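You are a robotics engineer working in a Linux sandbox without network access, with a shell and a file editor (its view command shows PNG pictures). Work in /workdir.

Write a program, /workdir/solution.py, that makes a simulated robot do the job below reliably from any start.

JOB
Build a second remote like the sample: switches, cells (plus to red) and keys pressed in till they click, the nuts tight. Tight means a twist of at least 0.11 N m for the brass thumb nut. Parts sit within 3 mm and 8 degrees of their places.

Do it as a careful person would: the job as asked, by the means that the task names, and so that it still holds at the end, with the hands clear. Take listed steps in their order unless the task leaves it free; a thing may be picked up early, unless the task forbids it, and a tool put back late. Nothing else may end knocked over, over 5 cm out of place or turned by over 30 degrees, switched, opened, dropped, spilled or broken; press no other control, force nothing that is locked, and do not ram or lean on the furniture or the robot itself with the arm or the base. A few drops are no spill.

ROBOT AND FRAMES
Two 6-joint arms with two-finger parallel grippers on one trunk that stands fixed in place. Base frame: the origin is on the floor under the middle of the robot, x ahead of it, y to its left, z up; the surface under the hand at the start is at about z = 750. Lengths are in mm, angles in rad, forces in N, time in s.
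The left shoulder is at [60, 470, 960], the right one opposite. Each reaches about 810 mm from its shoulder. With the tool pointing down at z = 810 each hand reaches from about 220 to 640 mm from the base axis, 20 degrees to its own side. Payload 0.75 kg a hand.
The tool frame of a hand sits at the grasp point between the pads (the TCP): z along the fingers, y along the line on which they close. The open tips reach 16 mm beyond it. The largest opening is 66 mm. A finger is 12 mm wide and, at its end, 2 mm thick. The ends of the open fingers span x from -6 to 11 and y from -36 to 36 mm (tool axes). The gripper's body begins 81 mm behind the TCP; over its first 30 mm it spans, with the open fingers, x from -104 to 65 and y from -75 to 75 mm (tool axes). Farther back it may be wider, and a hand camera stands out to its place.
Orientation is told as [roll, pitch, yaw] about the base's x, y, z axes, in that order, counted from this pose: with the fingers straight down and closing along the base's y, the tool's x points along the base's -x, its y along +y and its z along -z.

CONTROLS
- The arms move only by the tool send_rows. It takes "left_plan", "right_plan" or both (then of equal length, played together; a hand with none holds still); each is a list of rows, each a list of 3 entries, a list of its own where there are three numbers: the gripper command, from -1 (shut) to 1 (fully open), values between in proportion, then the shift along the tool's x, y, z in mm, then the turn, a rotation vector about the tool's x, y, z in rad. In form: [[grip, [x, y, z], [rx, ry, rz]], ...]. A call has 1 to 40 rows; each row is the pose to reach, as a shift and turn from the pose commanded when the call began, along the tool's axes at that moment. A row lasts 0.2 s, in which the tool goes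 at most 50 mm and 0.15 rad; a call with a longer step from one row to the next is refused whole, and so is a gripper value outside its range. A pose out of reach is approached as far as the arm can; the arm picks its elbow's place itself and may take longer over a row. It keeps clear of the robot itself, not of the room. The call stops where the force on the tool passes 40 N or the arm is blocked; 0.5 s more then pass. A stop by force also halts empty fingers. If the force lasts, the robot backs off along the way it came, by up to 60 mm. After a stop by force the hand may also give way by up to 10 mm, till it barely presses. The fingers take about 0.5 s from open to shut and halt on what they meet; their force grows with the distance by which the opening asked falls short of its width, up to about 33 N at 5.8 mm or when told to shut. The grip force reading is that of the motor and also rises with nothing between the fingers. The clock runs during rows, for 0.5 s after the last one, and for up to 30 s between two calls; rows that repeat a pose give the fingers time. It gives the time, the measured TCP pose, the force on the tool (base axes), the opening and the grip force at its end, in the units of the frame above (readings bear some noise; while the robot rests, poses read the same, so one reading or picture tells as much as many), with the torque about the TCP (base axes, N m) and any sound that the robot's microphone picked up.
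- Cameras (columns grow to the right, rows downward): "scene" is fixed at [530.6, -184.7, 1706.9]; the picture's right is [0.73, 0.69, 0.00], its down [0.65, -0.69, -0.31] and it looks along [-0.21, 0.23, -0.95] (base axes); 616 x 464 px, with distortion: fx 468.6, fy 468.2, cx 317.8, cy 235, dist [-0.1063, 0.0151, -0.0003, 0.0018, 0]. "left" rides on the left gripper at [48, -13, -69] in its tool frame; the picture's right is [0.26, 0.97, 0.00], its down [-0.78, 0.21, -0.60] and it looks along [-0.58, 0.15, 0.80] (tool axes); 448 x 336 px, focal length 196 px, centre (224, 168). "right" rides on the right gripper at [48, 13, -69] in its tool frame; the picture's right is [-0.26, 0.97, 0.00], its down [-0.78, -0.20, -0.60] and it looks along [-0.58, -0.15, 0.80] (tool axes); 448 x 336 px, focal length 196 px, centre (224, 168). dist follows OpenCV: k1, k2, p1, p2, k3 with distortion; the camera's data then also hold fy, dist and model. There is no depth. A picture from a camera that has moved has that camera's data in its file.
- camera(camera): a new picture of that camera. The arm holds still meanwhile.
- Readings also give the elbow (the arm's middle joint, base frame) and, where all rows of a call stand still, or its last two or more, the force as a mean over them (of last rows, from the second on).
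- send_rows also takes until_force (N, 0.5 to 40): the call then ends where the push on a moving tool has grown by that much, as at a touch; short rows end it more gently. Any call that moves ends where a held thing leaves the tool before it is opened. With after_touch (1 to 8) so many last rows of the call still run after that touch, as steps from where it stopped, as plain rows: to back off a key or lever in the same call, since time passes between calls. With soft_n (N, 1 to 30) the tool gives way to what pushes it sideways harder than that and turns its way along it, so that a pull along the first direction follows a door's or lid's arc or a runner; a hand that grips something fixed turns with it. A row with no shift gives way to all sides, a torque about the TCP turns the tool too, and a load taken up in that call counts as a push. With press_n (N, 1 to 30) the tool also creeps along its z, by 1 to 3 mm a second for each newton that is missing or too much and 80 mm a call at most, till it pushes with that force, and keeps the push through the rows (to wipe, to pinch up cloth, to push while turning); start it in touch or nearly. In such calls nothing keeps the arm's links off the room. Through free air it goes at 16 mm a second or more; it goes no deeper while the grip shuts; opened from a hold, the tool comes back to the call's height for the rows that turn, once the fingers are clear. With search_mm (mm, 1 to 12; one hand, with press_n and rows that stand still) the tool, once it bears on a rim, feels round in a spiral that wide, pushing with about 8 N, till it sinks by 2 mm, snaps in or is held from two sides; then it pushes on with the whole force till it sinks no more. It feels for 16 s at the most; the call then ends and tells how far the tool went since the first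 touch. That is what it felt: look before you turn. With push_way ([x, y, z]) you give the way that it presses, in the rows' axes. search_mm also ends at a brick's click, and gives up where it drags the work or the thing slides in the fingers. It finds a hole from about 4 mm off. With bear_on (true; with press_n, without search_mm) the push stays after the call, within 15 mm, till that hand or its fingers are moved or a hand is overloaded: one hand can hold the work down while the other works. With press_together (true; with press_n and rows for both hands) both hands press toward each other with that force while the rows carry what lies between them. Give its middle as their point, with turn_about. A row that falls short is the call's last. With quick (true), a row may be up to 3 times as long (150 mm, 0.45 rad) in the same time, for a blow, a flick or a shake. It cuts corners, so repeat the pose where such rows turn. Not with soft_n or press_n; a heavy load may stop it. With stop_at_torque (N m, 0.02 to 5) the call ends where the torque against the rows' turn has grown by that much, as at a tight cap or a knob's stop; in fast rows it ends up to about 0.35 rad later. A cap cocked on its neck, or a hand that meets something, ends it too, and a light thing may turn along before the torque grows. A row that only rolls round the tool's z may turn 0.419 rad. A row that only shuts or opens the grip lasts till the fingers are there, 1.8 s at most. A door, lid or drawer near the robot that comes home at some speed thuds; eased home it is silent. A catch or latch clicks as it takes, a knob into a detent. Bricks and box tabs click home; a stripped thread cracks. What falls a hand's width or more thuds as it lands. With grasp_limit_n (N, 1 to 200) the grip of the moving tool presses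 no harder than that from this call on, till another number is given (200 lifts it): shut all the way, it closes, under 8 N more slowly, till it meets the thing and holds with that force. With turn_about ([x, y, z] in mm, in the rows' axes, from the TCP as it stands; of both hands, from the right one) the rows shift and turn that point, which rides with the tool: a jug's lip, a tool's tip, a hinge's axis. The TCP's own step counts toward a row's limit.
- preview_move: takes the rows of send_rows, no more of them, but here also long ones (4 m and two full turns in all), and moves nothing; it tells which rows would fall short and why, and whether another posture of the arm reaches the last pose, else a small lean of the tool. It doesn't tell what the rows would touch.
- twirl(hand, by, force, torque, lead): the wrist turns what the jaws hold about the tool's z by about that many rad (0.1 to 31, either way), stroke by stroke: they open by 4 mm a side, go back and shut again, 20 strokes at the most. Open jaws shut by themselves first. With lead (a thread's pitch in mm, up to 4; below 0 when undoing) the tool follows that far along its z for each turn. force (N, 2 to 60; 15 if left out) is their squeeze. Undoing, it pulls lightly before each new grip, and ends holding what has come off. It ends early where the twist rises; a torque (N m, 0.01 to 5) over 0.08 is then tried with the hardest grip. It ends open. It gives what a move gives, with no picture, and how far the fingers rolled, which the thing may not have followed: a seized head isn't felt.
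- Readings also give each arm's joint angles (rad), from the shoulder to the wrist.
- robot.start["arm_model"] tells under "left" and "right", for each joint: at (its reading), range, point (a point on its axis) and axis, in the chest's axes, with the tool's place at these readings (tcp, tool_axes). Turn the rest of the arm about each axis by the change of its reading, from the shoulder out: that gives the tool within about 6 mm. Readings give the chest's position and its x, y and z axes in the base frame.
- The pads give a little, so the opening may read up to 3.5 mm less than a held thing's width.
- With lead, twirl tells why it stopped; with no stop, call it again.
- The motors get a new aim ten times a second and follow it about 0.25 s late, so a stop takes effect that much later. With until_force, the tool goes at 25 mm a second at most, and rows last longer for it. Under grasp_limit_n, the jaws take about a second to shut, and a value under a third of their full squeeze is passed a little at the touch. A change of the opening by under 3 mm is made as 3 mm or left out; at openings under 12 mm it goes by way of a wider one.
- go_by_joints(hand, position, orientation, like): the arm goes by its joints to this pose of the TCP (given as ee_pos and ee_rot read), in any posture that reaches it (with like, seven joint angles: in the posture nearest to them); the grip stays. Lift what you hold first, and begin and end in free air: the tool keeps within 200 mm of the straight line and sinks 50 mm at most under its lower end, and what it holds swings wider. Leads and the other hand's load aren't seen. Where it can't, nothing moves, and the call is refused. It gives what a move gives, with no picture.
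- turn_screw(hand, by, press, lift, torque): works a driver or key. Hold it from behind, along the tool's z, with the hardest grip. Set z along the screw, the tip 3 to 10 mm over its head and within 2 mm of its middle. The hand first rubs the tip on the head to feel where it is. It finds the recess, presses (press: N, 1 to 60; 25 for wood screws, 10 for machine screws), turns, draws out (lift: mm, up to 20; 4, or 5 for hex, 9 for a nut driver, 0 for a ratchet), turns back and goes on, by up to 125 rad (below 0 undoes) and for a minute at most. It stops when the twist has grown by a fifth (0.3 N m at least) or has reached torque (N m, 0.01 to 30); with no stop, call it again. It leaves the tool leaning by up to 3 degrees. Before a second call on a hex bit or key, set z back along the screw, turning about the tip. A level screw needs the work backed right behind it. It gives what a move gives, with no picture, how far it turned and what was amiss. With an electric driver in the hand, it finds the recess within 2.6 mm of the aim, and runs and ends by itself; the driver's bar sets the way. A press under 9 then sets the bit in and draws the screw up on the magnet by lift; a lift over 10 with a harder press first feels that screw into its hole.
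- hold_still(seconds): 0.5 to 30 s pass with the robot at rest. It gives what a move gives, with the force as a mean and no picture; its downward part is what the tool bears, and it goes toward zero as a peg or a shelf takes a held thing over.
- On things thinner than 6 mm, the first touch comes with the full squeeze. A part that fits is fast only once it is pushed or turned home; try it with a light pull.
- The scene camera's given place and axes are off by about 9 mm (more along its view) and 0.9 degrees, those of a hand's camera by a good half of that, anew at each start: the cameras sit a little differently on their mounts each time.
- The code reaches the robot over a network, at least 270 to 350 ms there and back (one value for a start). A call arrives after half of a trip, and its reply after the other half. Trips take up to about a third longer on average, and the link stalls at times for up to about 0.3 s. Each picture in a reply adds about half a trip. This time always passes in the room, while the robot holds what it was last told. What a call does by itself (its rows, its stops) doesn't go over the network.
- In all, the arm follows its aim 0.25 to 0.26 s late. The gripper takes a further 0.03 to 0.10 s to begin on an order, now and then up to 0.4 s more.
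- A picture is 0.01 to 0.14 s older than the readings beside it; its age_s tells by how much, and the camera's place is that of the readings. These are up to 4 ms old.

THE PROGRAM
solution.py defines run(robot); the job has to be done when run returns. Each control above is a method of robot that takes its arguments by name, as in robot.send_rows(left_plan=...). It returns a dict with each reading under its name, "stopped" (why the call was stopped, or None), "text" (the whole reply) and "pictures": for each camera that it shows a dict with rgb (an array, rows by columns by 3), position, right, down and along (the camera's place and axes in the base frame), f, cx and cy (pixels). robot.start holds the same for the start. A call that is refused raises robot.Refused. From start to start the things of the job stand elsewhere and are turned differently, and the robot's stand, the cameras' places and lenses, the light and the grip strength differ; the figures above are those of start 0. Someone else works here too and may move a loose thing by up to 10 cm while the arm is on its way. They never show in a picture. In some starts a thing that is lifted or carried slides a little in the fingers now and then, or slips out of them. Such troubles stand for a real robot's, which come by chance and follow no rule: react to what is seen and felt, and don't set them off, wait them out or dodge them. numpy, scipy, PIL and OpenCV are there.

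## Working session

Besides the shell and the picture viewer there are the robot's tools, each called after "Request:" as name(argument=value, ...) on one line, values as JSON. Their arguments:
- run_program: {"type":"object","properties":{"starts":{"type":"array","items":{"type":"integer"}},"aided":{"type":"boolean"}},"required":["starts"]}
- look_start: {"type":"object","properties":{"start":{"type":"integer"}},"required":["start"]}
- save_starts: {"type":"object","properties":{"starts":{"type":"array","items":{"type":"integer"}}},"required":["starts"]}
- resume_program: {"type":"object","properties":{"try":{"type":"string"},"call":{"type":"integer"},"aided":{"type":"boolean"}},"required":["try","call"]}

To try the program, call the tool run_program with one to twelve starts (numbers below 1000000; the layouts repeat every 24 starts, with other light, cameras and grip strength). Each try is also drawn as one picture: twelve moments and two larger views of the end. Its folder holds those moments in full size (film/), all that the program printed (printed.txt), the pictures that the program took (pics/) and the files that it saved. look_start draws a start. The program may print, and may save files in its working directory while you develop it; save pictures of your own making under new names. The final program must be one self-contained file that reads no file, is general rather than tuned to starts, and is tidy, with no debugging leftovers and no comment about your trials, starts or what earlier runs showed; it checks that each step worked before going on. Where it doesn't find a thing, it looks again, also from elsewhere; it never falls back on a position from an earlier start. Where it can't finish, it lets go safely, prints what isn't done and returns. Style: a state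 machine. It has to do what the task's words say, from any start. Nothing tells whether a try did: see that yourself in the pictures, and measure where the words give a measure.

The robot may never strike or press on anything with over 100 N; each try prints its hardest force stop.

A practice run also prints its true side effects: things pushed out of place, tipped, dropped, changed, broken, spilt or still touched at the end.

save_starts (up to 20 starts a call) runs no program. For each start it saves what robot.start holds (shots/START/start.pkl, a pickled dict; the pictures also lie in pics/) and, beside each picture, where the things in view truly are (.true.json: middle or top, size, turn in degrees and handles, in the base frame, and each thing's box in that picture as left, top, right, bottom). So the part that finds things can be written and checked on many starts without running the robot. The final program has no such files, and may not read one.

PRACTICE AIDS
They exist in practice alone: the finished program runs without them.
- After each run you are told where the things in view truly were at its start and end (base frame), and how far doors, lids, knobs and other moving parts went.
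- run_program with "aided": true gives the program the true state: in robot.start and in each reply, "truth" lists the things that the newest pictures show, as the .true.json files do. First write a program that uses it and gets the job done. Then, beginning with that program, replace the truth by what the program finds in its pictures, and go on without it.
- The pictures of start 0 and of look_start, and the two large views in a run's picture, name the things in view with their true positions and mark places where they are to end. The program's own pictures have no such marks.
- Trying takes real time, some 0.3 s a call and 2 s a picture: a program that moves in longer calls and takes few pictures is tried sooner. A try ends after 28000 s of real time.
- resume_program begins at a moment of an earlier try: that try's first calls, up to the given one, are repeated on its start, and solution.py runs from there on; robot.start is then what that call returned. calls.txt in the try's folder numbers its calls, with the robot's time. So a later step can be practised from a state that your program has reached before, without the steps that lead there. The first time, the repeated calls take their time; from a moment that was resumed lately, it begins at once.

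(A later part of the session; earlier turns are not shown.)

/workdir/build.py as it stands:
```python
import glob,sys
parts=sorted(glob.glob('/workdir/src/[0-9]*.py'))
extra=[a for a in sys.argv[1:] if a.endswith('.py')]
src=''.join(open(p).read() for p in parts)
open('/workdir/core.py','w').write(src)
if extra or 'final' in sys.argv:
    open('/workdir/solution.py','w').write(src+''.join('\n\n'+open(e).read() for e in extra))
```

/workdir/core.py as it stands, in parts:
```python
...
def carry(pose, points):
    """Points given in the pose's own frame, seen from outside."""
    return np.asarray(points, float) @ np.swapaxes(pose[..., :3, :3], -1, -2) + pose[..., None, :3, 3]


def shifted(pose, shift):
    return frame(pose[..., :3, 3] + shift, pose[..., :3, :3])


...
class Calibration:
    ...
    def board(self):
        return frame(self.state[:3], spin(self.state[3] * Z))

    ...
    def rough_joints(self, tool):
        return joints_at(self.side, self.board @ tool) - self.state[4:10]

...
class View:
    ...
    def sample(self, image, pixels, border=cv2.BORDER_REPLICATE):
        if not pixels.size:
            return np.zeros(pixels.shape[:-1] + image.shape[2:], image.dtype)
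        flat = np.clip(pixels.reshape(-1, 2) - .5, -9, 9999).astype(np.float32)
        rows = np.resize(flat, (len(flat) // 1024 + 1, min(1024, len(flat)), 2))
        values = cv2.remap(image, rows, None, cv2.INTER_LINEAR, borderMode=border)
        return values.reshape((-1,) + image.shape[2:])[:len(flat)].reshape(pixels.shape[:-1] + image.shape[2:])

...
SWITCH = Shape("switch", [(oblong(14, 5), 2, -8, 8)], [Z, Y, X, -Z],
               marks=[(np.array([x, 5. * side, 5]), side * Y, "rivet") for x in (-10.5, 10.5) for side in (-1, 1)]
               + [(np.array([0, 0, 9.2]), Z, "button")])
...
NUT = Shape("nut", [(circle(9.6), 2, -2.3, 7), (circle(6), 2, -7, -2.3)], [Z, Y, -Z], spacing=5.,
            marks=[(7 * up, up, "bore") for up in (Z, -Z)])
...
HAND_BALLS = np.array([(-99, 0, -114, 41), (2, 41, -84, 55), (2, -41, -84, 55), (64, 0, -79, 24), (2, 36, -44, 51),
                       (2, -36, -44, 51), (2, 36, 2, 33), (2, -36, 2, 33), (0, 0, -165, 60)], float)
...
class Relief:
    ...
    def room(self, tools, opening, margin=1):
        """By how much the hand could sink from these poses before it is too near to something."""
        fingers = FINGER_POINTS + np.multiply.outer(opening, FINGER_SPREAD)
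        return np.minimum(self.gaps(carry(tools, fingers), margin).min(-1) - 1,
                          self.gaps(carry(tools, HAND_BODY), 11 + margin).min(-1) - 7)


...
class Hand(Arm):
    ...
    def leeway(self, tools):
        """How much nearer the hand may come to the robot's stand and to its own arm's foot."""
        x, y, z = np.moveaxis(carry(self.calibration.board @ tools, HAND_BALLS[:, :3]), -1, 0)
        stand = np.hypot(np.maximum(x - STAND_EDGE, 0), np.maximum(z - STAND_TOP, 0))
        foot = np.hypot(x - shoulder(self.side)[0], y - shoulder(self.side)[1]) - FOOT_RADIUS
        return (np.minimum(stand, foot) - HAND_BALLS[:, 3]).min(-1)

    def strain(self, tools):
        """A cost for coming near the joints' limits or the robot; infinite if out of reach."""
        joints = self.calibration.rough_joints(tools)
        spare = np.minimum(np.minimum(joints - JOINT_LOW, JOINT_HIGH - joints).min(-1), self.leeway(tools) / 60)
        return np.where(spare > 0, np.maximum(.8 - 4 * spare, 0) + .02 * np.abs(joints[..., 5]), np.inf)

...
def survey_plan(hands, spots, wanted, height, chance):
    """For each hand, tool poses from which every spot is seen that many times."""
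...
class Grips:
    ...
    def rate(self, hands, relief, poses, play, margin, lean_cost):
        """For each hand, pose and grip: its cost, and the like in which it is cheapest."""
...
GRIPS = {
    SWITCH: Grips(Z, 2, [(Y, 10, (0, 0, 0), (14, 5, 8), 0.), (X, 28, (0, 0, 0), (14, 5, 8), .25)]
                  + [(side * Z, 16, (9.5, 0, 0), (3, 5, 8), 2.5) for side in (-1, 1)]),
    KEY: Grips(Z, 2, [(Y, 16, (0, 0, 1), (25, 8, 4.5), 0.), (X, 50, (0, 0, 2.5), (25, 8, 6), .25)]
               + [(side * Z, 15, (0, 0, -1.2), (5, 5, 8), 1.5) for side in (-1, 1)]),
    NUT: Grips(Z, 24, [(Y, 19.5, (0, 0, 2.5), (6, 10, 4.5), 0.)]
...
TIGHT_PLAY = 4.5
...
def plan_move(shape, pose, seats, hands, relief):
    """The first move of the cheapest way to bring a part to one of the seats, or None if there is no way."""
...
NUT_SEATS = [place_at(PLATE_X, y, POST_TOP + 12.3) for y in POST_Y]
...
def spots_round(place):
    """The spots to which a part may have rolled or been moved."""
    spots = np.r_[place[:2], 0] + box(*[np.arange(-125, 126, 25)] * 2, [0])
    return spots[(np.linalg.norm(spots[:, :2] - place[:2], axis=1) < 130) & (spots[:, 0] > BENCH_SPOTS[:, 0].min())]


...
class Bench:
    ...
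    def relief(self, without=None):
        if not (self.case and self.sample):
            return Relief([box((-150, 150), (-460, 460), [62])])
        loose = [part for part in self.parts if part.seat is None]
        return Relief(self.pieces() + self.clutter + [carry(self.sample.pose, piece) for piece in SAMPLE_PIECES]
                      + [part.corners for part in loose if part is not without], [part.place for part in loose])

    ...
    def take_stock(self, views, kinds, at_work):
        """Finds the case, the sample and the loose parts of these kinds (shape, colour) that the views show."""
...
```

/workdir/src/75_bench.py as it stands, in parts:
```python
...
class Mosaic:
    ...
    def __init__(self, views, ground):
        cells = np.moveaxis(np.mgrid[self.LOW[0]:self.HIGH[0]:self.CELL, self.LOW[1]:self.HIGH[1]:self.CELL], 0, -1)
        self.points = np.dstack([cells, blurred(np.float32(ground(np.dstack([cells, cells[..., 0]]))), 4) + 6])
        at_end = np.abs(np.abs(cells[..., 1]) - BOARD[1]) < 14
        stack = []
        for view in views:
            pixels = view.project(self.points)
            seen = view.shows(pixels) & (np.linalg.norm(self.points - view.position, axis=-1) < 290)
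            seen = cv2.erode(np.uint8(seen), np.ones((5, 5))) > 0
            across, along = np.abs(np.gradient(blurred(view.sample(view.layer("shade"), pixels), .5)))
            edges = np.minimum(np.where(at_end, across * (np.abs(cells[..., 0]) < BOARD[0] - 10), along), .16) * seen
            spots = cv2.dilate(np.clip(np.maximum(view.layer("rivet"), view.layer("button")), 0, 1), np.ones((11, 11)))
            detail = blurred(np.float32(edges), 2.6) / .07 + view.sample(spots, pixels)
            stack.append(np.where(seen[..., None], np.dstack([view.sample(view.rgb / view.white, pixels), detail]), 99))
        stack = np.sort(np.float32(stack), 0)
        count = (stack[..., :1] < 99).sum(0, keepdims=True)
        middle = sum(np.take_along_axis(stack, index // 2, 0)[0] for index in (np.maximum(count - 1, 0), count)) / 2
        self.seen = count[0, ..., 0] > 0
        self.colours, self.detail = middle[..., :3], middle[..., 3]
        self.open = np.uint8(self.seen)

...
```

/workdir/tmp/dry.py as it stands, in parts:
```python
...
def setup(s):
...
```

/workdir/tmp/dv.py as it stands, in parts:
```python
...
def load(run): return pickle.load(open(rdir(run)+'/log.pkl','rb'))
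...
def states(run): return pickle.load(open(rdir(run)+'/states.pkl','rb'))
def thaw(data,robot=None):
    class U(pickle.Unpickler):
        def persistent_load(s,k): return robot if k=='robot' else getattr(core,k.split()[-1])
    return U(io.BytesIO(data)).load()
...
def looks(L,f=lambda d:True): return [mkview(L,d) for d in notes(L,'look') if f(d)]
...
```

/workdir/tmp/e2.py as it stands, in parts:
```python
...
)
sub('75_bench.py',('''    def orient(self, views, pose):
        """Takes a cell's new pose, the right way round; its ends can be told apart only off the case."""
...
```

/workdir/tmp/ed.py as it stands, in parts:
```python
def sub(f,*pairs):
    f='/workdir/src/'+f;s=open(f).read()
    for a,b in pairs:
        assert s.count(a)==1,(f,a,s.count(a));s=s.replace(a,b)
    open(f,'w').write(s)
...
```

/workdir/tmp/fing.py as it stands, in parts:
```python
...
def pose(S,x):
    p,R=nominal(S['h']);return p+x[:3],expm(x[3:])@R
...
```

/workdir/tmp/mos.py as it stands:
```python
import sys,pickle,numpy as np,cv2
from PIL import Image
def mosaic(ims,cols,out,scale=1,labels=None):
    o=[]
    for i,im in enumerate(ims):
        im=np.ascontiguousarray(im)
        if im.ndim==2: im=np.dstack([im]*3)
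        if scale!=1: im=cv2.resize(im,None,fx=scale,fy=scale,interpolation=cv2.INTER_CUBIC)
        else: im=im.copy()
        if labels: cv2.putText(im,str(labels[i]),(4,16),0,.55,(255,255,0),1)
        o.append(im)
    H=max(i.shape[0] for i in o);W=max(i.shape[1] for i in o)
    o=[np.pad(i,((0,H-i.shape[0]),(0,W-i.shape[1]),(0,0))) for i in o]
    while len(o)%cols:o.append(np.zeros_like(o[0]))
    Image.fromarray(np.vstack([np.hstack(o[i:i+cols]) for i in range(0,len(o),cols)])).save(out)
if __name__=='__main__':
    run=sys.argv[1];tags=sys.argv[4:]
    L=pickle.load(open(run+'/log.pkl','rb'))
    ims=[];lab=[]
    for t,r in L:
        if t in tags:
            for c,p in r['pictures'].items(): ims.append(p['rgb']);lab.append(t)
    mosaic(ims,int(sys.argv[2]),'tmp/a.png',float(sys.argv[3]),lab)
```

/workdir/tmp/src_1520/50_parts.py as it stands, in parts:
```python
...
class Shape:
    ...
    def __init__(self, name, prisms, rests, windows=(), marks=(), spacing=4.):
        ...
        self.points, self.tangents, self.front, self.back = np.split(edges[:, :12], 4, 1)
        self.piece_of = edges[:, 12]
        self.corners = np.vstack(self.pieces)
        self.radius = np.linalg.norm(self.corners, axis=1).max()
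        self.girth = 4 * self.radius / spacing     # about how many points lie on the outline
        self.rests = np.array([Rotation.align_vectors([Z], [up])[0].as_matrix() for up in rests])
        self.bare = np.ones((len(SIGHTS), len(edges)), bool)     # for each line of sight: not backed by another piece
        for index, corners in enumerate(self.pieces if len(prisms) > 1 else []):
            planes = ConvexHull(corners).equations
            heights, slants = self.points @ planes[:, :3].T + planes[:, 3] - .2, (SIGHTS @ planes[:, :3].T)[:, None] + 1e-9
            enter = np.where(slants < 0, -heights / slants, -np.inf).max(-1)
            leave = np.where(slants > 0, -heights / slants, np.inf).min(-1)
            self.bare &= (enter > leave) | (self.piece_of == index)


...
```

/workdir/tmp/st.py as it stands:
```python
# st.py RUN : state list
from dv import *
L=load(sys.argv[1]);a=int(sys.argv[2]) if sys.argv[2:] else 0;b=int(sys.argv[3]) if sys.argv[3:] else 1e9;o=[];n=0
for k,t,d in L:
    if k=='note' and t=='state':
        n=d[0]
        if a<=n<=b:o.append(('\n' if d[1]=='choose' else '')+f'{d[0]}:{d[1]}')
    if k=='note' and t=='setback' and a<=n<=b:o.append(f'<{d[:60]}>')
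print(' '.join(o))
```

```bash
cd /workdir; cat > tmp/h28.py <<'EOF'
from dry import *
hands,b=setup(17)
sw=sorted([p for p in b.parts if p.shape is SWITCH],key=lambda p:np.linalg.norm(p.place))
for p in b.parts: 
    if p.shape is not SWITCH: print(p.shape.name,p.place)
for p in sw:
    g=GRIPS[SWITCH]
    w,_=g.rate(hands,b.relief(p),p.pose[None],TIGHT_PLAY,1,2.)
    print(p.place,p.pose[:3,0],p.pose[:3,2],w.min((1,2)))
EOF
python3 tmp/h28.py; ls shots/17/pics
```

```text
plate [  60. -220.   11.]
cell [  65. -365.    7.]
cell [  17. -365.    7.]
nut [102. -99.   7.]
nut [ -11. -298.    7.]
key [ -14.  -393.     8.5]
key [-96.    7.    8.5]
key [-103.  -217.     8.5]
[121.   -47.    -1.88] [0.22 0.97 0.  ] [ 0.93 -0.22 -0.29] [0.31  inf]
[ 70. 120.   5.] [0.98 0.21 0.  ] [ 0.21 -0.98  0.  ] [0.01  inf]
[-13. 159.   5.] [-0.19  0.98  0.  ] [0.98 0.19 0.  ] [0.01  inf]
[-109.    137.      3.64] [ 0. -1.  0.] [-0.98 -0.   -0.21] [inf inf]
[-97. 169.   5.] [-0.31 -0.95  0.  ] [-0.95  0.31  0.  ] [0.02  inf]
[109.   211.     4.12] [0. 1. 0.] [ 0.99 -0.   -0.14] [0.01  inf]
[-76. 252.   5.] [-0.36  0.93  0.  ] [0.93 0.36 0.  ] [0.01  inf]
[122. 249.  -4.] [ 0.29 -0.96  0.  ] [-0.96 -0.29  0.  ] [0.01  inf]
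000_left.json
000_left.png
000_left.true.json
000_right.json
000_right.png
000_right.true.json
000_scene.json
000_scene.png
000_scene.true.json
```

```bash
cd /workdir; cat >> tmp/h28.py <<'EOF'
p=sw[3];rel=b.relief(p)
T=((p.pose@g.likes)[:,None]@g.tools).reshape(-1,4,4);W=np.tile(g.widths,2)
ok=(-T[:,2,2]>.62)&(abs(T[:,2,1])<.75)
T,W=T[ok],W[ok];room=rel.room(T,W+4.5,1);st=hands[0].strain(T)
for w in (10,16,28):
    k=W==w
    if k.any(): print(w,k.sum(),np.sort(room[k])[-5:],np.isfinite(st[k]).sum(),room[k&np.isfinite(st)].max(initial=-99))
import json
print([ (t['centre'],t['yaw'],t['tilt']) for t in json.load(open('shots/17/pics/000_scene.true.json'))['things'] if 'switch' in t['name']])
print(hands[0].calibration.state[:3])
EOF
python3 tmp/h28.py | tail -6
```

```text
[-76. 252.   5.] [-0.36  0.93  0.  ] [0.93 0.36 0.  ] [0.01  inf]
[122. 249.  -4.] [ 0.29 -0.96  0.  ] [-0.96 -0.29  0.  ] [0.01  inf]
16 252 [6.46 6.46 6.46 6.98 6.98] 0 -99.0
28 120 [1.99 2.04 2.27 2.5  2.66] 75 -3.9084298946799088
[([483.0, 261.0, 763.0], 0.0, 98), ([265.0, 187.0, 762.0], -180.0, 102), ([495.0, 3.0, 759.0], -13.0, 107), ([444.0, 170.0, 764.0], -78.0, 90), ([277.0, 219.0, 764.0], 162.0, 90), ([298.0, 302.0, 764.0], 21.0, 90), ([496.0, 299.0, 755.0], -163.0, 90), ([361.0, 209.0, 764.0], 11.0, 90)]
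[374.  50. 759.]
```

```bash
cd /workdir; cat >> tmp/h28.py <<'EOF'
h=hands[0];k=W==16
print(np.sort(h.leeway(T[k]))[-5:]);J=h.calibration.rough_joints(T[k]);print(J.min(0),J.max(0))
i=h.leeway(T[k]).argmax();print(T[k][i]);print(carry(h.calibration.board@T[k][i],HAND_BALLS[:,:3]))
k=W==28
for t,r,s in list(zip(T[k],room[k],st[k]))[:40:2]: print(t[:3,2],t[:3,0],'%.1f %.2f %.1f'%(r,s,h.leeway(t)))
EOF
python3 tmp/h28.py | tail -36
```

```text
[374.  50. 759.]
[-9.1  -8.92 -8.92 -8.92 -8.92]
[ 0.53  0.25  1.4  -0.42  0.06 -3.13] [1.21 0.91 2.61 2.37 1.64 3.14]
[[  -0.16    0.98    0.13 -110.27]
 [   0.64    0.      0.77  112.76]
 [   0.75    0.21   -0.63    9.61]
 [   0.      0.      0.      1.  ]]
[[264.26  11.79 766.11]
 [292.29  99.7  831.45]
 [212.08  99.7  814.4 ]
 [242.98 143.38 866.24]
 [292.75 130.34 805.26]
 [222.32 130.34 790.29]
 [298.89 165.58 776.34]
 [228.47 165.58 761.37]
 [241.68  36.36 872.36]]
[-0.74 -0.   -0.67] [ 0.67  0.   -0.74] -10.9 0.08 73.2
[-0.62 -0.   -0.79] [ 0.79  0.   -0.62] -9.6 0.05 71.5
[-0.47 -0.   -0.88] [ 0.88  0.   -0.47] -11.3 0.05 69.5
[-0.31 -0.   -0.95] [ 0.95  0.   -0.31] -10.3 0.05 55.0
[-0.14 -0.   -0.99] [ 0.99  0.   -0.14] -9.2 0.05 35.1
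[ 0.03  0.   -1.  ] [1.   0.   0.03] -8.2 0.04 16.9
[ 0.21  0.   -0.98] [0.98 0.   0.21] -7.1 inf -3.8
[ 0.37  0.   -0.93] [0.93 0.   0.37] -6.1 inf -27.6
[ 0.53  0.   -0.85] [0.85 0.   0.53] -5.1 inf -41.0
[ 0.67  0.   -0.74] [0.74 0.   0.67] -4.2 inf -41.0
[-0.74 -0.   -0.67] [ 0.67  0.   -0.74] -10.9 0.07 75.6
[-0.62 -0.   -0.79] [ 0.79  0.   -0.62] -10.1 0.05 73.1
[-0.47 -0.   -0.88] [ 0.88  0.   -0.47] -9.3 0.05 70.6
[-0.31 -0.   -0.95] [ 0.95  0.   -0.31] -8.4 0.05 57.0
[-0.14 -0.   -0.99] [ 0.99  0.   -0.14] -7.4 0.05 37.0
[ 0.03  0.   -1.  ] [1.   0.   0.03] -6.4 0.04 18.7
[ 0.21  0.   -0.98] [0.98 0.   0.21] -5.4 inf -2.0
[ 0.37  0.   -0.93] [0.93 0.   0.37] -4.4 inf -26.0
[ 0.53  0.   -0.85] [0.85 0.   0.53] -3.5 inf -41.0
[ 0.67  0.   -0.74] [0.74 0.   0.67] 0.8 inf -41.0
```

```bash
cd /workdir/tmp; cat > e4.py <<'EOF'
from ed import *
sub('50_parts.py',('''            planes = ConvexHull(corners).equations
''','''            planes = np.unique(ConvexHull(corners).equations.round(6), axis=0)
'''))
sub('75_bench.py',('''            stack.append(np.where(seen[..., None], np.dstack([view.sample(view.rgb / view.white, pixels), detail]), 99))
        stack = np.sort(np.float32(stack), 0)
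''','''            layers = np.dstack([view.sample(view.rgb / view.white, pixels), detail])
            stack.append(np.float16(np.where(seen[..., None], layers, 99)))
            view.layers.clear()
        stack = np.sort(stack, 0)
'''),('''        self.colours, self.detail = middle[..., :3], middle[..., 3]''','''        self.colours, self.detail = np.float32(middle[..., :3]), np.float32(middle[..., 3])'''))
EOF
python3 e4.py; cd ..; python3 build.py; cat tmp/h26.py; /usr/bin/time -v python3 -c "import core" 2>&1 | egrep "Maximum res|Elapsed"
```

```text
from dv import *
# h26.py RUN n : redo take_stock of the survey that starts at call n (or the first after n)
run=sys.argv[1];L=load(run);S=states(run)
i=next(i for i,s in enumerate(S) if s[1]=='survey' and s[0]>=int(sys.argv[2]));j=thaw(S[i][2]);V=looks(L,lambda d:S[i][0]<d['n']<=S[i+1][0] and d['tag']=='survey');print(S[i][0],len(V))
b=j.bench;m0=Bench.match
def m(s,shape,colour,views,place,span):
    r=m0(s,shape,colour,views,place,span)
    if shape.name in sys.argv[3:]: print(colour,shape.name,place.round(),len(views),'->',r[0].place.round(),r[0].pose[2,:3].round(1),round(r[1],2))
    return r
Bench.match=m;t=time.time()
b.take_stock(V,[(s,c) for s,c,_ in j.todo] if j.todo else KINDS,None);print(time.time()-t,Counter((p.shape.name,p.colour) for p in b.parts if p.seat is None))
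M=Mosaic(V,terrain);im=np.uint8(np.clip(M.colours*220,0,255)*M.seen[...,None]);g=np.repeat(np.uint8(M.mask('pale green')*255)[...,None],3,2)
from PIL import Image
Image.fromarray(cv2.resize(np.vstack([im,g]),None,fx=2,fy=2)).save('tmp/a.png')
```

```bash
cd /workdir; python3 - <<'EOF'
import resource,time
t=time.time()
import core
print(time.time()-t,resource.getrusage(0).ru_maxrss/1e3)
EOF
sed -i 's/^b=j.bench;/b=j.bench;b.haunts=getattr(b,"haunts",[]);/' tmp/h26.py; echo 'import resource;print(resource.getrusage(0).ru_maxrss/1e3)' >> tmp/h26.py; python3 tmp/h26.py 022_start4 0;python3 tmp/h26.py 022_start12 0; python3 tmp/st.py 022_start7 | tail -12
```

```text
1.2730097770690918 199.632
22 29
30.03480052947998 Counter({('switch', 'black'): 8, ('nut', 'brass'): 2, ('cell', 'orange'): 2, ('key', 'blue'): 1, ('key', 'green'): 1, ('plate', 'pale green'): 1, ('key', 'red'): 1, ('key', 'black'): 1})
785.792
22 29
29.206168174743652 Counter({('switch', 'black'): 8, ('nut', 'brass'): 2, ('cell', 'orange'): 2, ('key', 'blue'): 1, ('key', 'green'): 1, ('plate', 'pale green'): 1, ('key', 'red'): 1, ('key', 'black'): 1})
551.652
0:set_up 18:survey 
78:choose 78:inspect 83:take 92:bring 95:aim 102:insert 104:release 107:check_plate 111:record 
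111:choose 111:inspect 115:take 124:bring 126:aim 130:insert 132:release 135:grip_nut 140:turn_nut 146:swing_back 150:grip_nut 155:turn_nut 161:swing_back 165:grip_nut 169:turn_nut 175:swing_back 179:grip_nut 184:turn_nut 247:swing_back 251:grip_nut 255:turn_nut 326:swing_back 330:grip_nut 336:turn_nut 407:swing_back 411:grip_nut 415:turn_nut 472:tighten 479:record 
479:choose 480:inspect <inspect: the brass nut is not where it was> 488:recover 490:survey 
503:choose <choose: no nut is in sight that a hand can take and fit> 503:recover 503:survey 
565:choose <choose: no nut is in sight that a hand can take and fit> 565:recover 565:survey 
626:choose <choose: no nut is in sight that a hand can take and fit> 626:recover 626:survey 
689:choose <choose: no nut is in sight that a hand can take and fit> 689:recover 689:survey 
751:choose <choose: no nut is in sight that a hand can take and fit> 751:recover 751:survey 
813:choose <choose: no nut is in sight that a hand can take and fit> 813:recover
```

```bash
cd /workdir; cat > tmp/h29.py <<'EOF'
from dv import *
run='022_start7';L=load(run);S=states(run)
j0=thaw([s for s in S if s[0]==480][0][2]);print(j0.part.place)
for n in (490,503):
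    i=next(i for i,s in enumerate(S) if s[1]=='survey' and s[0]>=n);j=thaw(S[i][2]);V=looks(L,lambda d:S[i][0]<d['n']<=S[i+1][0] and d['tag']=='survey');print(S[i][0],len(V))
    b=j.bench;b.haunts=[j0.part.place]
    b.take_stock(V,[(s,c) for s,c,_ in j.todo],None);print([(p.shape.name,p.place) for p in b.parts if p.seat is None],b.haunts)
    for p in b.parts:
        if p.shape is NUT and p.seat is None:
            pl=plan_move(NUT,p.pose,shifted(b.case.pose@np.array(NUT_SEATS),4*Z),j.hands,b.relief(p));print(pl and (pl.hand.name,pl.seat))
plans=survey_plan(j.hands,spots_round(j0.part.place),3,185,np.random.default_rng(0));print({h.name:len(t) for h,t in plans.items()})
EOF
python3 tmp/h29.py
```

```text
[  21.02 -433.13    0.59]
490 5
[('key', array([ -55.87, -265.8 ,    8.48])), ('key', array([ -48.64, -403.78,    8.5 ])), ('cell', array([  16.26, -363.54,    6.93])), ('cell', array([  65.04, -364.75,    7.01])), ('key', array([-103.27, -105.13,    8.51])), ('switch', array([-41.14, 161.34,   5.01])), ('switch', array([ -46.11, -115.05,    4.99])), ('switch', array([  1.14, 111.79,   5.  ])), ('switch', array([-92.79,  86.24,   5.  ])), ('switch', array([-90.39,  -2.21,   5.02])), ('switch', array([ 99.87, -82.61,   4.99])), ('switch', array([-100.3 ,  188.31,    5.  ])), ('switch', array([103.17,  50.83,   5.02])), ('key', array([  67.66, -252.89,    8.5 ]))] [array([  21.02, -433.13,    0.59])]
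503 30
[('key', array([ -55.87, -265.8 ,    8.48])), ('key', array([ -48.64, -403.78,    8.5 ])), ('cell', array([  16.26, -363.54,    6.93])), ('cell', array([  65.04, -364.75,    7.01])), ('key', array([-103.27, -105.13,    8.51])), ('switch', array([-41.14, 161.34,   5.01])), ('switch', array([ -46.11, -115.05,    4.99])), ('switch', array([  1.14, 111.79,   5.  ])), ('switch', array([-92.79,  86.24,   5.  ])), ('switch', array([-90.39,  -2.21,   5.02])), ('switch', array([ 99.87, -82.61,   4.99])), ('switch', array([-100.3 ,  188.31,    5.  ])), ('switch', array([103.17,  50.83,   5.02])), ('key', array([  67.66, -252.89,    8.5 ])), ('nut', array([ -25.69, -477.22,    0.42]))] []
('right', None)Traceback (most recent call last):
  File "/workdir/tmp/h29.py", line 11, in <module>
    plans=survey_plan(j.hands,spots_round(j0.part.place),3,185,np.random.default_rng(0));print({h.name:len(t) for h,t in plans.items()})
  File "/workdir/core.py", line 1249, in survey_plan
    seen = np.concatenate([hand.sees(tools, spots) for hand, tools in options])
                           ~~~~~~~~~^^^^^^^^^^^^^^
  File "/workdir/core.py", line 1198, in sees
    view = self.blinkered(self.robot.start["pictures"][self.name], np.eye(4), WIDEST)
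                          ^^^^^^^^^^^^^^^^
AttributeError: 'NoneType' object has no attribute 'start'
```

```bash
cd /workdir; cat > exp/cfg.py <<'EOF'
RESUME = None
def STOP(job, state, n): return job.setbacks > 11 or n > 600
EOF
python3 build.py exp/drive.py exp/cfg.py
```

```text
(no output)
```

Request:
run_program(starts=[99,102,105,106,108,112,113,116])

```text
start 99: the program ran to its end; ended at 2937 s after 1500 calls; force stops 0; side effects: none; picture: runs/023_start99/film.png
truly, at the start (base frame, mm): clear key plate middle [534.0, 30.0, 770.0], turned -90.0 degrees; key switch middle [607.0, 227.0, 755.0], turned 171.0 degrees; key switch middle [373.0, 164.0, 764.0], turned 154.0 degrees; key switch middle [487.0, 377.0, 764.0], turned 113.0 degrees; key switch middle [374.0, 281.0, 764.0], turned 179.0 degrees; key switch middle [368.0, 465.0, 764.0], turned 178.0 degrees; key switch middle [379.0, 370.0, 764.0], turned -159.0 degrees; key switch middle [430.0, 377.0, 764.0], turned 175.0 degrees; key switch middle [395.0, 509.0, 764.0], turned 173.0 degrees; orange cell middle [539.0, -115.0, 766.0], turned -90.0 degrees; orange cell middle [491.0, -115.0, 766.0], turned -90.0 degrees; brass thumb nut middle [591.0, -160.0, 757.0], turned -125.0 degrees; brass thumb nut middle [381.0, -76.0, 766.0], turned 85.0 degrees; blue rocker key middle [399.0, 72.0, 768.0], turned 34.0 degrees; red rocker key middle [451.0, 93.0, 768.0], turned -170.0 degrees; green rocker key middle [439.0, -89.0, 768.0], turned 71.0 degrees
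truly, at the end (base frame, mm): clear key plate middle [501.0, 251.0, 790.0], turned -90.0 degrees; key switch middle [484.0, 303.0, 778.0], turned -90.0 degrees; key switch middle [518.0, 235.0, 778.0], turned -90.0 degrees; key switch middle [518.0, 269.0, 778.0], turned -90.0 degrees; key switch middle [518.0, 303.0, 778.0], turned -90.0 degrees; key switch middle [518.0, 201.0, 778.0], turned -90.0 degrees; key switch middle [484.0, 235.0, 778.0], turned -90.0 degrees; key switch middle [484.0, 269.0, 778.0], turned -90.0 degrees; key switch middle [484.0, 201.0, 778.0], turned -90.0 degrees; orange cell middle [446.0, 285.0, 777.0], turned -89.0 degrees; orange cell middle [446.0, 217.0, 777.0], turned -89.0 degrees; brass thumb nut middle [501.0, 175.0, 800.0], turned 58.0 degrees; brass thumb nut middle [501.0, 329.0, 800.0], turned -176.0 degrees; blue rocker key middle [501.0, 302.0, 797.0], turned 90.0 degrees; red rocker key middle [501.0, 268.0, 797.0], turned -89.0 degrees; green rocker key middle [501.0, 234.0, 797.0], turned -90.0 degrees
[693] poke: the key does not click in
[736] poke: the key does not click in
[775] poke: the key does not click in
[815] poke: the key does not click in
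[854] poke: the key does not click in
[934] insert: the key does not go in
The remote is built.

start 102: the program ran to its end; ended at 2817 s after 1478 calls; force stops 0; side effects: none; picture: runs/023_start102/film.png
truly, at the start (base frame, mm): clear key plate middle [384.0, -120.0, 770.0], turned -90.0 degrees; key switch middle [439.0, 208.0, 758.0], turned -2.0 degrees; key switch middle [452.0, 67.0, 755.0], turned -176.0 degrees; key switch middle [444.0, 257.0, 755.0], turned -164.0 degrees; key switch middle [241.0, 51.0, 764.0], turned -49.0 degrees; key switch middle [243.0, 390.0, 764.0], turned 46.0 degrees; key switch middle [443.0, 125.0, 755.0], turned 160.0 degrees; key switch middle [245.0, 334.0, 764.0], turned 176.0 degrees; key switch middle [238.0, 296.0, 764.0], turned 107.0 degrees; orange cell middle [389.0, -265.0, 766.0], turned -90.0 degrees; orange cell middle [341.0, -265.0, 766.0], turned -90.0 degrees; brass thumb nut middle [208.0, -50.0, 760.0], turned -91.0 degrees; brass thumb nut middle [284.0, -60.0, 766.0], turned 171.0 degrees; blue rocker key middle [272.0, -97.0, 768.0], turned -79.0 degrees; red rocker key middle [277.0, 278.0, 768.0], turned -175.0 degrees; green rocker key middle [454.0, -63.0, 758.0], turned 0.0 degrees
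truly, at the end (base frame, mm): clear key plate middle [339.0, 106.0, 790.0], turned -91.0 degrees; key switch middle [355.0, 88.0, 778.0], turned -91.0 degrees; key switch middle [323.0, 156.0, 778.0], turned 90.0 degrees; key switch middle [322.0, 122.0, 778.0], turned -91.0 degrees; key switch middle [321.0, 54.0, 778.0], turned -90.0 degrees; key switch middle [356.0, 122.0, 778.0], turned -91.0 degrees; key switch middle [321.0, 88.0, 778.0], turned -91.0 degrees; key switch middle [355.0, 54.0, 778.0], turned -90.0 degrees; orange cell middle [284.0, 140.0, 777.0], turned -91.0 degrees; orange cell middle [283.0, 72.0, 776.0], turned -92.0 degrees; brass thumb nut middle [340.0, 182.0, 800.0], turned -148.0 degrees; brass thumb nut middle [338.0, 28.0, 800.0], turned -166.0 degrees; blue rocker key middle [340.0, 157.0, 797.0], turned -91.0 degrees; red rocker key middle [339.0, 123.0, 797.0], turned -90.0 degrees; green rocker key middle [339.0, 89.0, 797.0], turned -90.0 degrees; black rocker key middle [338.0, 55.0, 797.0], turned -91.0 degrees
[553] tilt_in: the cell does not go in
The remote is built.

start 105: the program ran to its end; ended at 2838 s after 1382 calls; force stops 0; side effects: none; picture: runs/023_start105/film.png
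truly, at the start (base frame, mm): clear key plate middle [384.0, -120.0, 770.0], turned -90.0 degrees; key switch middle [433.0, 209.0, 763.0], turned 0.0 degrees; key switch middle [241.0, 40.0, 764.0], turned 21.0 degrees; key switch middle [373.0, -13.0, 764.0], turned 83.0 degrees; key switch middle [228.0, 93.0, 764.0], turned -158.0 degrees; key switch middle [228.0, 279.0, 764.0], turned 6.0 degrees; key switch middle [229.0, 168.0, 764.0], turned 129.0 degrees; key switch middle [368.0, 256.0, 764.0], turned -2.0 degrees; key switch middle [424.0, 156.0, 764.0], turned -15.0 degrees; orange cell middle [389.0, -265.0, 766.0], turned -90.0 degrees; orange cell middle [341.0, -265.0, 766.0], turned -90.0 degrees; brass thumb nut middle [280.0, -295.0, 766.0], turned -111.0 degrees; brass thumb nut middle [325.0, -180.0, 766.0], turned 109.0 degrees; blue rocker key middle [442.0, 27.0, 764.0], turned -82.0 degrees; red rocker key middle [245.0, -64.0, 768.0], turned -114.0 degrees; green rocker key middle [242.0, -188.0, 768.0], turned -177.0 degrees
truly, at the end (base frame, mm): clear key plate middle [340.0, 102.0, 790.0], turned -89.0 degrees; key switch middle [358.0, 52.0, 778.0], turned 91.0 degrees; key switch middle [323.0, 153.0, 778.0], turned -89.0 degrees; key switch middle [323.0, 119.0, 778.0], turned -89.0 degrees; key switch middle [357.0, 154.0, 778.0], turned 91.0 degrees; key switch middle [324.0, 51.0, 778.0], turned -89.0 degrees; key switch middle [358.0, 86.0, 778.0], turned -89.0 degrees; key switch middle [324.0, 85.0, 778.0], turned 91.0 degrees; key switch middle [357.0, 120.0, 778.0], turned -89.0 degrees; orange cell middle [285.0, 136.0, 776.0], turned -90.0 degrees; orange cell middle [286.0, 68.0, 777.0], turned -90.0 degrees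; brass thumb nut middle [339.0, 180.0, 800.0], turned -144.0 degrees; brass thumb nut middle [342.0, 26.0, 800.0], turned 152.0 degrees; blue rocker key middle [339.0, 153.0, 797.0], turned 91.0 degrees; red rocker key middle [340.0, 119.0, 797.0], turned -89.0 degrees; green rocker key middle [340.0, 85.0, 797.0], turned 91.0 degrees
[548] tilt_in: the cell does not go in
[744] choose: no key is in sight that a hand can take and fit
The remote is built.

start 106: the program ran to its end; ended at 2690 s after 1186 calls; force stops 0; side effects: none; picture: runs/023_start106/film.png
truly, at the start (base frame, mm): clear key plate middle [534.0, -120.0, 770.0], turned -90.0 degrees; key switch middle [370.0, 380.0, 764.0], turned -160.0 degrees; key switch middle [492.0, 301.0, 764.0], turned -97.0 degrees; key switch middle [577.0, 132.0, 764.0], turned 21.0 degrees; key switch middle [409.0, 200.0, 764.0], turned -178.0 degrees; key switch middle [374.0, 98.0, 764.0], turned 179.0 degrees; key switch middle [351.0, 348.0, 755.0], turned -176.0 degrees; key switch middle [370.0, 256.0, 764.0], turned -176.0 degrees; key switch middle [433.0, 261.0, 764.0], turned -17.0 degrees; orange cell middle [539.0, -265.0, 766.0], turned -90.0 degrees; orange cell middle [491.0, -265.0, 766.0], turned -90.0 degrees; brass thumb nut middle [376.0, -247.0, 766.0], turned -96.0 degrees; brass thumb nut middle [524.0, -334.0, 757.0], turned -102.0 degrees; blue rocker key middle [420.0, -311.0, 768.0], turned -147.0 degrees; red rocker key middle [436.0, -36.0, 768.0], turned -90.0 degrees; green rocker key middle [374.0, 1.0, 768.0], turned -36.0 degrees
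truly, at the end (base frame, mm): clear key plate middle [534.0, -120.0, 770.0], turned -90.0 degrees; key switch middle [513.0, 85.0, 778.0], turned 110.0 degrees; key switch middle [554.0, 123.0, 764.0], turned 107.0 degrees; key switch middle [479.0, 181.0, 778.0], turned -71.0 degrees; key switch middle [458.0, 138.0, 778.0], turned -70.0 degrees; key switch middle [447.0, 170.0, 778.0], turned -71.0 degrees; key switch middle [481.0, 74.0, 778.0], turned 109.0 degrees; key switch middle [490.0, 149.0, 778.0], turned 109.0 degrees; key switch middle [469.0, 106.0, 778.0], turned -71.0 degrees; orange cell middle [439.0, 77.0, 776.0], turned -70.0 degrees; orange cell middle [417.0, 141.0, 777.0], turned -71.0 degrees; brass thumb nut middle [376.0, -247.0, 766.0], turned -96.0 degrees; brass thumb nut middle [524.0, -334.0, 757.0], turned -102.0 degrees; blue rocker key middle [420.0, -311.0, 768.0], turned -147.0 degrees; red rocker key middle [436.0, -36.0, 768.0], turned -90.0 degrees; green rocker key middle [374.0, 1.0, 768.0], turned -36.0 degrees
[271] inspect: the black switch is not where it was
[550] choose: the left arm was stopped in row 7 (left hand): the held thing left the tool; the commanded pose is now the measured one
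[623] poke: the cell does not click in
[664] poke: the cell does not click in
[683] bring: the case is not where it was
[771] poke: the cell does not click in
[873] choose: no plate is in sight that a hand can take and fit
[933] choose: no plate is in sight that a hand can take and fit
[995] choose: no plate is in sight that a hand can take and fit
[1058] choose: no plate is in sight that a hand can take and fit
[1120] choose: no plate is in sight that a hand can take and fit
[1186] choose: no plate is in sight that a hand can take and fit

start 108: the program ran to its end; ended at 2629 s after 1364 calls; force stops 0; side effects: none; picture: runs/023_start108/film.png
truly, at the start (base frame, mm): clear key plate middle [484.0, -120.0, 770.0], turned -90.0 degrees; key switch middle [516.0, 74.0, 764.0], turned -62.0 degrees; key switch middle [319.0, 144.0, 764.0], turned 176.0 degrees; key switch middle [454.0, 231.0, 764.0], turned -34.0 degrees; key switch middle [325.0, 307.0, 764.0], turned -171.0 degrees; key switch middle [522.0, 175.0, 764.0], turned -11.0 degrees; key switch middle [416.0, 284.0, 764.0], turned 141.0 degrees; key switch middle [325.0, 196.0, 764.0], turned 169.0 degrees; key switch middle [523.0, 359.0, 764.0], turned -17.0 degrees; orange cell middle [489.0, -265.0, 766.0], turned -90.0 degrees; orange cell middle [441.0, -265.0, 766.0], turned -90.0 degrees; brass thumb nut middle [478.0, -333.0, 760.0], turned -179.0 degrees; brass thumb nut middle [358.0, -314.0, 766.0], turned -37.0 degrees; blue rocker key middle [386.0, -132.0, 768.0], turned -90.0 degrees; red rocker key middle [323.0, 30.0, 768.0], turned 5.0 degrees; green rocker key middle [411.0, -170.0, 768.0], turned 85.0 degrees
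truly, at the end (base frame, mm): clear key plate middle [445.0, 106.0, 790.0], turned -97.0 degrees; key switch middle [468.0, 155.0, 778.0], turned -97.0 degrees; key switch middle [464.0, 121.0, 778.0], turned -97.0 degrees; key switch middle [430.0, 125.0, 778.0], turned -98.0 degrees; key switch middle [422.0, 58.0, 778.0], turned -97.0 degrees; key switch middle [434.0, 159.0, 778.0], turned -97.0 degrees; key switch middle [426.0, 91.0, 778.0], turned -97.0 degrees; key switch middle [460.0, 87.0, 778.0], turned -97.0 degrees; key switch middle [456.0, 53.0, 778.0], turned 83.0 degrees; orange cell middle [395.0, 147.0, 777.0], turned -97.0 degrees; orange cell middle [386.0, 79.0, 776.0], turned -96.0 degrees; brass thumb nut middle [454.0, 182.0, 800.0], turned -125.0 degrees; brass thumb nut middle [436.0, 30.0, 800.0], turned 47.0 degrees; blue rocker key middle [451.0, 156.0, 797.0], turned -96.0 degrees; red rocker key middle [447.0, 123.0, 797.0], turned 83.0 degrees; green rocker key middle [443.0, 89.0, 797.0], turned 83.0 degrees
The remote is built.

start 112: the program ran to its end; ended at 2928 s after 1542 calls; force stops 0; side effects: none; picture: runs/023_start112/film.png
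truly, at the start (base frame, mm): clear key plate middle [484.0, -20.0, 770.0], turned -90.0 degrees; key switch middle [385.0, 406.0, 764.0], turned 77.0 degrees; key switch middle [326.0, 242.0, 764.0], turned -176.0 degrees; key switch middle [524.0, 210.0, 764.0], turned 5.0 degrees; key switch middle [338.0, 416.0, 764.0], turned 3.0 degrees; key switch middle [324.0, 283.0, 764.0], turned -164.0 degrees; key switch middle [347.0, 470.0, 764.0], turned -37.0 degrees; key switch middle [512.0, 345.0, 764.0], turned -69.0 degrees; key switch middle [507.0, 266.0, 764.0], turned 9.0 degrees; orange cell middle [489.0, -165.0, 766.0], turned -90.0 degrees; orange cell middle [441.0, -165.0, 766.0], turned -90.0 degrees; brass thumb nut middle [429.0, 81.0, 766.0], turned -123.0 degrees; brass thumb nut middle [326.0, 10.0, 766.0], turned -159.0 degrees; blue rocker key middle [407.0, -26.0, 768.0], turned 40.0 degrees; red rocker key middle [381.0, 39.0, 768.0], turned 71.0 degrees; green rocker key middle [523.0, -231.0, 759.0], turned 90.0 degrees
truly, at the end (base frame, mm): clear key plate middle [451.0, 197.0, 790.0], turned -93.0 degrees; key switch middle [433.0, 182.0, 778.0], turned -93.0 degrees; key switch middle [470.0, 248.0, 778.0], turned -92.0 degrees; key switch middle [465.0, 146.0, 778.0], turned 88.0 degrees; key switch middle [434.0, 215.0, 778.0], turned -93.0 degrees; key switch middle [431.0, 148.0, 778.0], turned 88.0 degrees; key switch middle [436.0, 249.0, 778.0], turned -93.0 degrees; orange cell middle [394.0, 167.0, 777.0], turned -92.0 degrees; orange cell middle [397.0, 235.0, 776.0], turned -93.0 degrees; brass thumb nut middle [455.0, 274.0, 800.0], turned 166.0 degrees; brass thumb nut middle [446.0, 121.0, 800.0], turned -13.0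 degrees; blue rocker key middle [453.0, 248.0, 797.0], turned 88.0 degrees; red rocker key middle [452.0, 214.0, 797.0], turned 87.0 degrees; green rocker key middle [450.0, 180.0, 797.0], turned 87.0 degrees; black rocker key middle [448.0, 146.0, 797.0], turned 87.0 degrees; sample remote middle [436.0, 522.0, 783.0], turned -90.0 degrees
truly, parts that move: left pad reverse key slides from 0 (shut) to 2 (open) mm: -0 at the start, -0 to -0 on the way, -0 at the end; left pad outer key slides from 0 (shut) to 2 (open) mm: -0 at the start, -0 to -0 on the way, -0 at the end
[766] insert: the key does not go in
[815] poke: the key does not click in
[861] poke: the key does not click in
[863] inspect: the case is not where it was
The remote is built.

start 113: the program ran to its end; ended at 3051 s after 1565 calls; force stops 0; side effects: none; picture: runs/023_start113/film.png
truly, at the start (base frame, mm): clear key plate middle [434.0, -170.0, 770.0], turned -90.0 degrees; key switch middle [483.0, 261.0, 763.0], turned 0.0 degrees; key switch middle [265.0, 187.0, 762.0], turned -180.0 degrees; key switch middle [495.0, 3.0, 759.0], turned -13.0 degrees; key switch middle [444.0, 170.0, 764.0], turned -78.0 degrees; key switch middle [277.0, 219.0, 764.0], turned 162.0 degrees; key switch middle [298.0, 302.0, 764.0], turned 21.0 degrees; key switch middle [361.0, 209.0, 764.0], turned 11.0 degrees; orange cell middle [439.0, -315.0, 766.0], turned -90.0 degrees; orange cell middle [391.0, -315.0, 766.0], turned -90.0 degrees; brass thumb nut middle [476.0, -49.0, 766.0], turned 65.0 degrees; brass thumb nut middle [363.0, -248.0, 766.0], turned 111.0 degrees; blue rocker key middle [360.0, -343.0, 768.0], turned 3.0 degrees; red rocker key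 middle [278.0, 57.0, 768.0], turned -40.0 degrees; green rocker key middle [271.0, -167.0, 768.0], turned -161.0 degrees; black rocker key middle [282.0, -333.0, 768.0], turned 66.0 degrees
truly, at the end (base frame, mm): clear key plate middle [400.0, 35.0, 790.0], turned -85.0 degrees; key switch middle [385.0, 16.0, 778.0], turned -85.0 degrees; key switch middle [418.0, 19.0, 778.0], turned -85.0 degrees; key switch middle [412.0, 87.0, 778.0], turned -85.0 degrees; key switch middle [415.0, 53.0, 778.0], turned -85.0 degrees; key switch middle [381.0, 50.0, 778.0], turned -85.0 degrees; key switch middle [388.0, -18.0, 778.0], turned 96.0 degrees; key switch middle [422.0, -15.0, 778.0], turned 96.0 degrees; key switch middle [378.0, 83.0, 778.0], turned -84.0 degrees; orange cell middle [342.0, 63.0, 776.0], turned -85.0 degrees; orange cell middle [348.0, -5.0, 776.0], turned -84.0 degrees; brass thumb nut middle [407.0, -42.0, 800.0], turned 116.0 degrees; brass thumb nut middle [393.0, 111.0, 800.0], turned -81.0 degrees; blue rocker key middle [395.0, 85.0, 797.0], turned -85.0 degrees; red rocker key middle [398.0, 52.0, 797.0], turned 96.0 degrees; green rocker key middle [402.0, 18.0, 797.0], turned -84.0 degrees
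[543] poke: the cell does not click in
[583] poke: the cell does not click in
[628] poke: the cell does not click in
[666] poke: the cell does not click in
[694] tilt_in: the cell does not go in
[854] inspect: the blue key is not where it was
[920] choose: no key is in sight that a hand can take and fit
[1275] aim: the nut has slid too far in the fingers
The remote is built.

start 116: the program ran to its end; ended at 2667 s after 1171 calls; force stops 0; side effects: none; picture: runs/023_start116/film.png
truly, at the start (base frame, mm): clear key plate middle [384.0, 30.0, 770.0], turned -90.0 degrees; key switch middle [449.0, 163.0, 755.0], turned 100.0 degrees; key switch middle [413.0, 283.0, 764.0], turned -161.0 degrees; key switch middle [350.0, 418.0, 764.0], turned 19.0 degrees; key switch middle [213.0, 521.0, 761.0], turned -180.0 degrees; key switch middle [444.0, 237.0, 759.0], turned -7.0 degrees; key switch middle [442.0, 327.0, 760.0], turned 0.0 degrees; key switch middle [255.0, 253.0, 764.0], turned 150.0 degrees; key switch middle [446.0, 439.0, 755.0], turned -169.0 degrees; orange cell middle [389.0, -115.0, 766.0], turned -90.0 degrees; orange cell middle [341.0, -115.0, 766.0], turned -90.0 degrees; brass thumb nut middle [226.0, -148.0, 766.0], turned 84.0 degrees; brass thumb nut middle [301.0, -180.0, 760.0], turned -178.0 degrees; blue rocker key middle [451.0, -104.0, 758.0], turned -62.0 degrees; red rocker key middle [270.0, 18.0, 768.0], turned 93.0 degrees; green rocker key middle [318.0, -39.0, 768.0], turned 44.0 degrees
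truly, at the end (base frame, mm): clear key plate middle [384.0, 30.0, 770.0], turned -90.0 degrees; key switch middle [329.0, 269.0, 778.0], turned -91.0 degrees; key switch middle [329.0, 303.0, 778.0], turned 90.0 degrees; key switch middle [363.0, 235.0, 778.0], turned 90.0 degrees; key switch middle [363.0, 201.0, 778.0], turned 91.0 degrees; key switch middle [444.0, 237.0, 759.0], turned -7.0 degrees; key switch middle [363.0, 269.0, 778.0], turned 90.0 degrees; key switch middle [363.0, 303.0, 778.0], turned -90.0 degrees; key switch middle [329.0, 235.0, 778.0], turned 90.0 degrees; orange cell middle [389.0, -115.0, 766.0], turned -90.0 degrees; brass thumb nut middle [226.0, -148.0, 766.0], turned 85.0 degrees; blue rocker key middle [451.0, -104.0, 758.0], turned -62.0 degrees; red rocker key middle [270.0, 18.0, 768.0], turned 93.0 degrees; black rocker key middle [236.0, 187.0, 768.0], turned 71.0 degrees; remote case middle [330.0, 252.0, 781.0], turned -90.0 degrees; remote project board middle [324.0, 250.0, 759.0], turned -90.0 degrees
[465] choose: no switch is in sight that a hand can take and fit
[529] choose: no switch is in sight that a hand can take and fit
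[594] choose: no switch is in sight that a hand can take and fit
[656] choose: no switch is in sight that a hand can take and fit
[720] choose: no switch is in sight that a hand can take and fit
[785] choose: no switch is in sight that a hand can take and fit
[849] choose: no switch is in sight that a hand can take and fit
[912] choose: no switch is in sight that a hand can take and fit
[979] choose: no switch is in sight that a hand can take and fit
[1041] choose: no switch is in sight that a hand can take and fit
[1105] choose: no switch is in sight that a hand can take and fit
[1171] choose: no switch is in sight that a hand can take and fit
```

```bash
cd /workdir; python3 tmp/st.py 023_start106 480 880; python3 tmp/st.py 023_start116 380 540; cat tmp/sh.py
```

```text
482:inspect 486:take 492:bring 494:aim 498:insert 500:press 501:release 504:record 
504:choose 504:inspect 508:take 510:take 518:put_down 525:inspect 529:take 535:bring 537:aim 544:insert 546:press 546:release 549:record 
549:choose <choose: the left arm was stopped in row 7 (left hand): the h> 550:recover 550:survey 
566:choose 566:inspect 571:take 578:put_down 585:inspect 590:take 599:bring 601:aim 607:tilt_in 608:release 611:poke <poke: the cell does not click in> 623:recover 625:inspect 633:take 640:bring 642:aim 647:tilt_in 648:release 651:poke <poke: the cell does not click in> 664:recover 666:inspect 674:take 681:bring <bring: the case is not where it was> 683:recover 685:survey 747:bring 749:aim 752:tilt_in 753:release 756:poke <poke: the cell does not click in> 771:recover 773:inspect 777:take 785:bring 787:aim 792:tilt_in 793:release 796:poke 805:record 
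805:choose 806:inspect 811:take 818:put_down 825:inspect 829:take 837:put_down 844:inspect 848:take 855:bring 857:aim 861:tilt_in 862:release 865:poke 873:record 
873:choose <choose: no plate is in sight that a hand can take and fit> 873:recover 875:survey
383:inspect 387:take 396:bring 398:aim 401:insert 403:press 404:release 407:record 
407:choose 407:inspect 411:take 418:put_down 425:inspect 429:take 435:put_down 442:inspect 446:take 455:bring 457:aim 459:insert 461:press 462:release 465:record 
465:choose <choose: no switch is in sight that a hand can take and fit> 465:recover 467:survey 
529:choose <choose: no switch is in sight that a hand can take and fit> 529:recover 529:survey
# sh.py RUN k cols a b [crop] [nodraw] : looks between calls a and b
from dv import *
L=load(sys.argv[1]);k=float(sys.argv[2]);cols=int(sys.argv[3]);a,b=int(sys.argv[4]),int(sys.argv[5]);ims=[];lab=[]
opt=sys.argv[6:];tags=[o for o in opt if o not in('nodraw',) and not o.isdigit()];cr=[int(o) for o in opt if o.isdigit()]
for v in looks(L,lambda d:a<=d['n']<=b and (not tags or d['tag'] in tags)):
    im=big(v,k,.75);d=v.d
    P=d['part'] and (v.tool@d['held'] if d['held'] is not None else d['part'][2])
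    if 'nodraw' not in opt:
        if d['case'] is not None: draw_case(im,v,d['case'],k)
        if d['part']: draw_shape(im,v,SHAPES[d['part'][0]],P,k)
    if cr and d['part']: im=crop(im,v.project(P[:3,3]),k,cr[0],cr[-1])
    ims.append(im);lab.append(f"{d['n']} {d['tag']} {d['hand'][0]} {d['marks'][0]} {d['marks'][1]}")
mosaic(ims,cols,'tmp/a.png',labels=lab)
```

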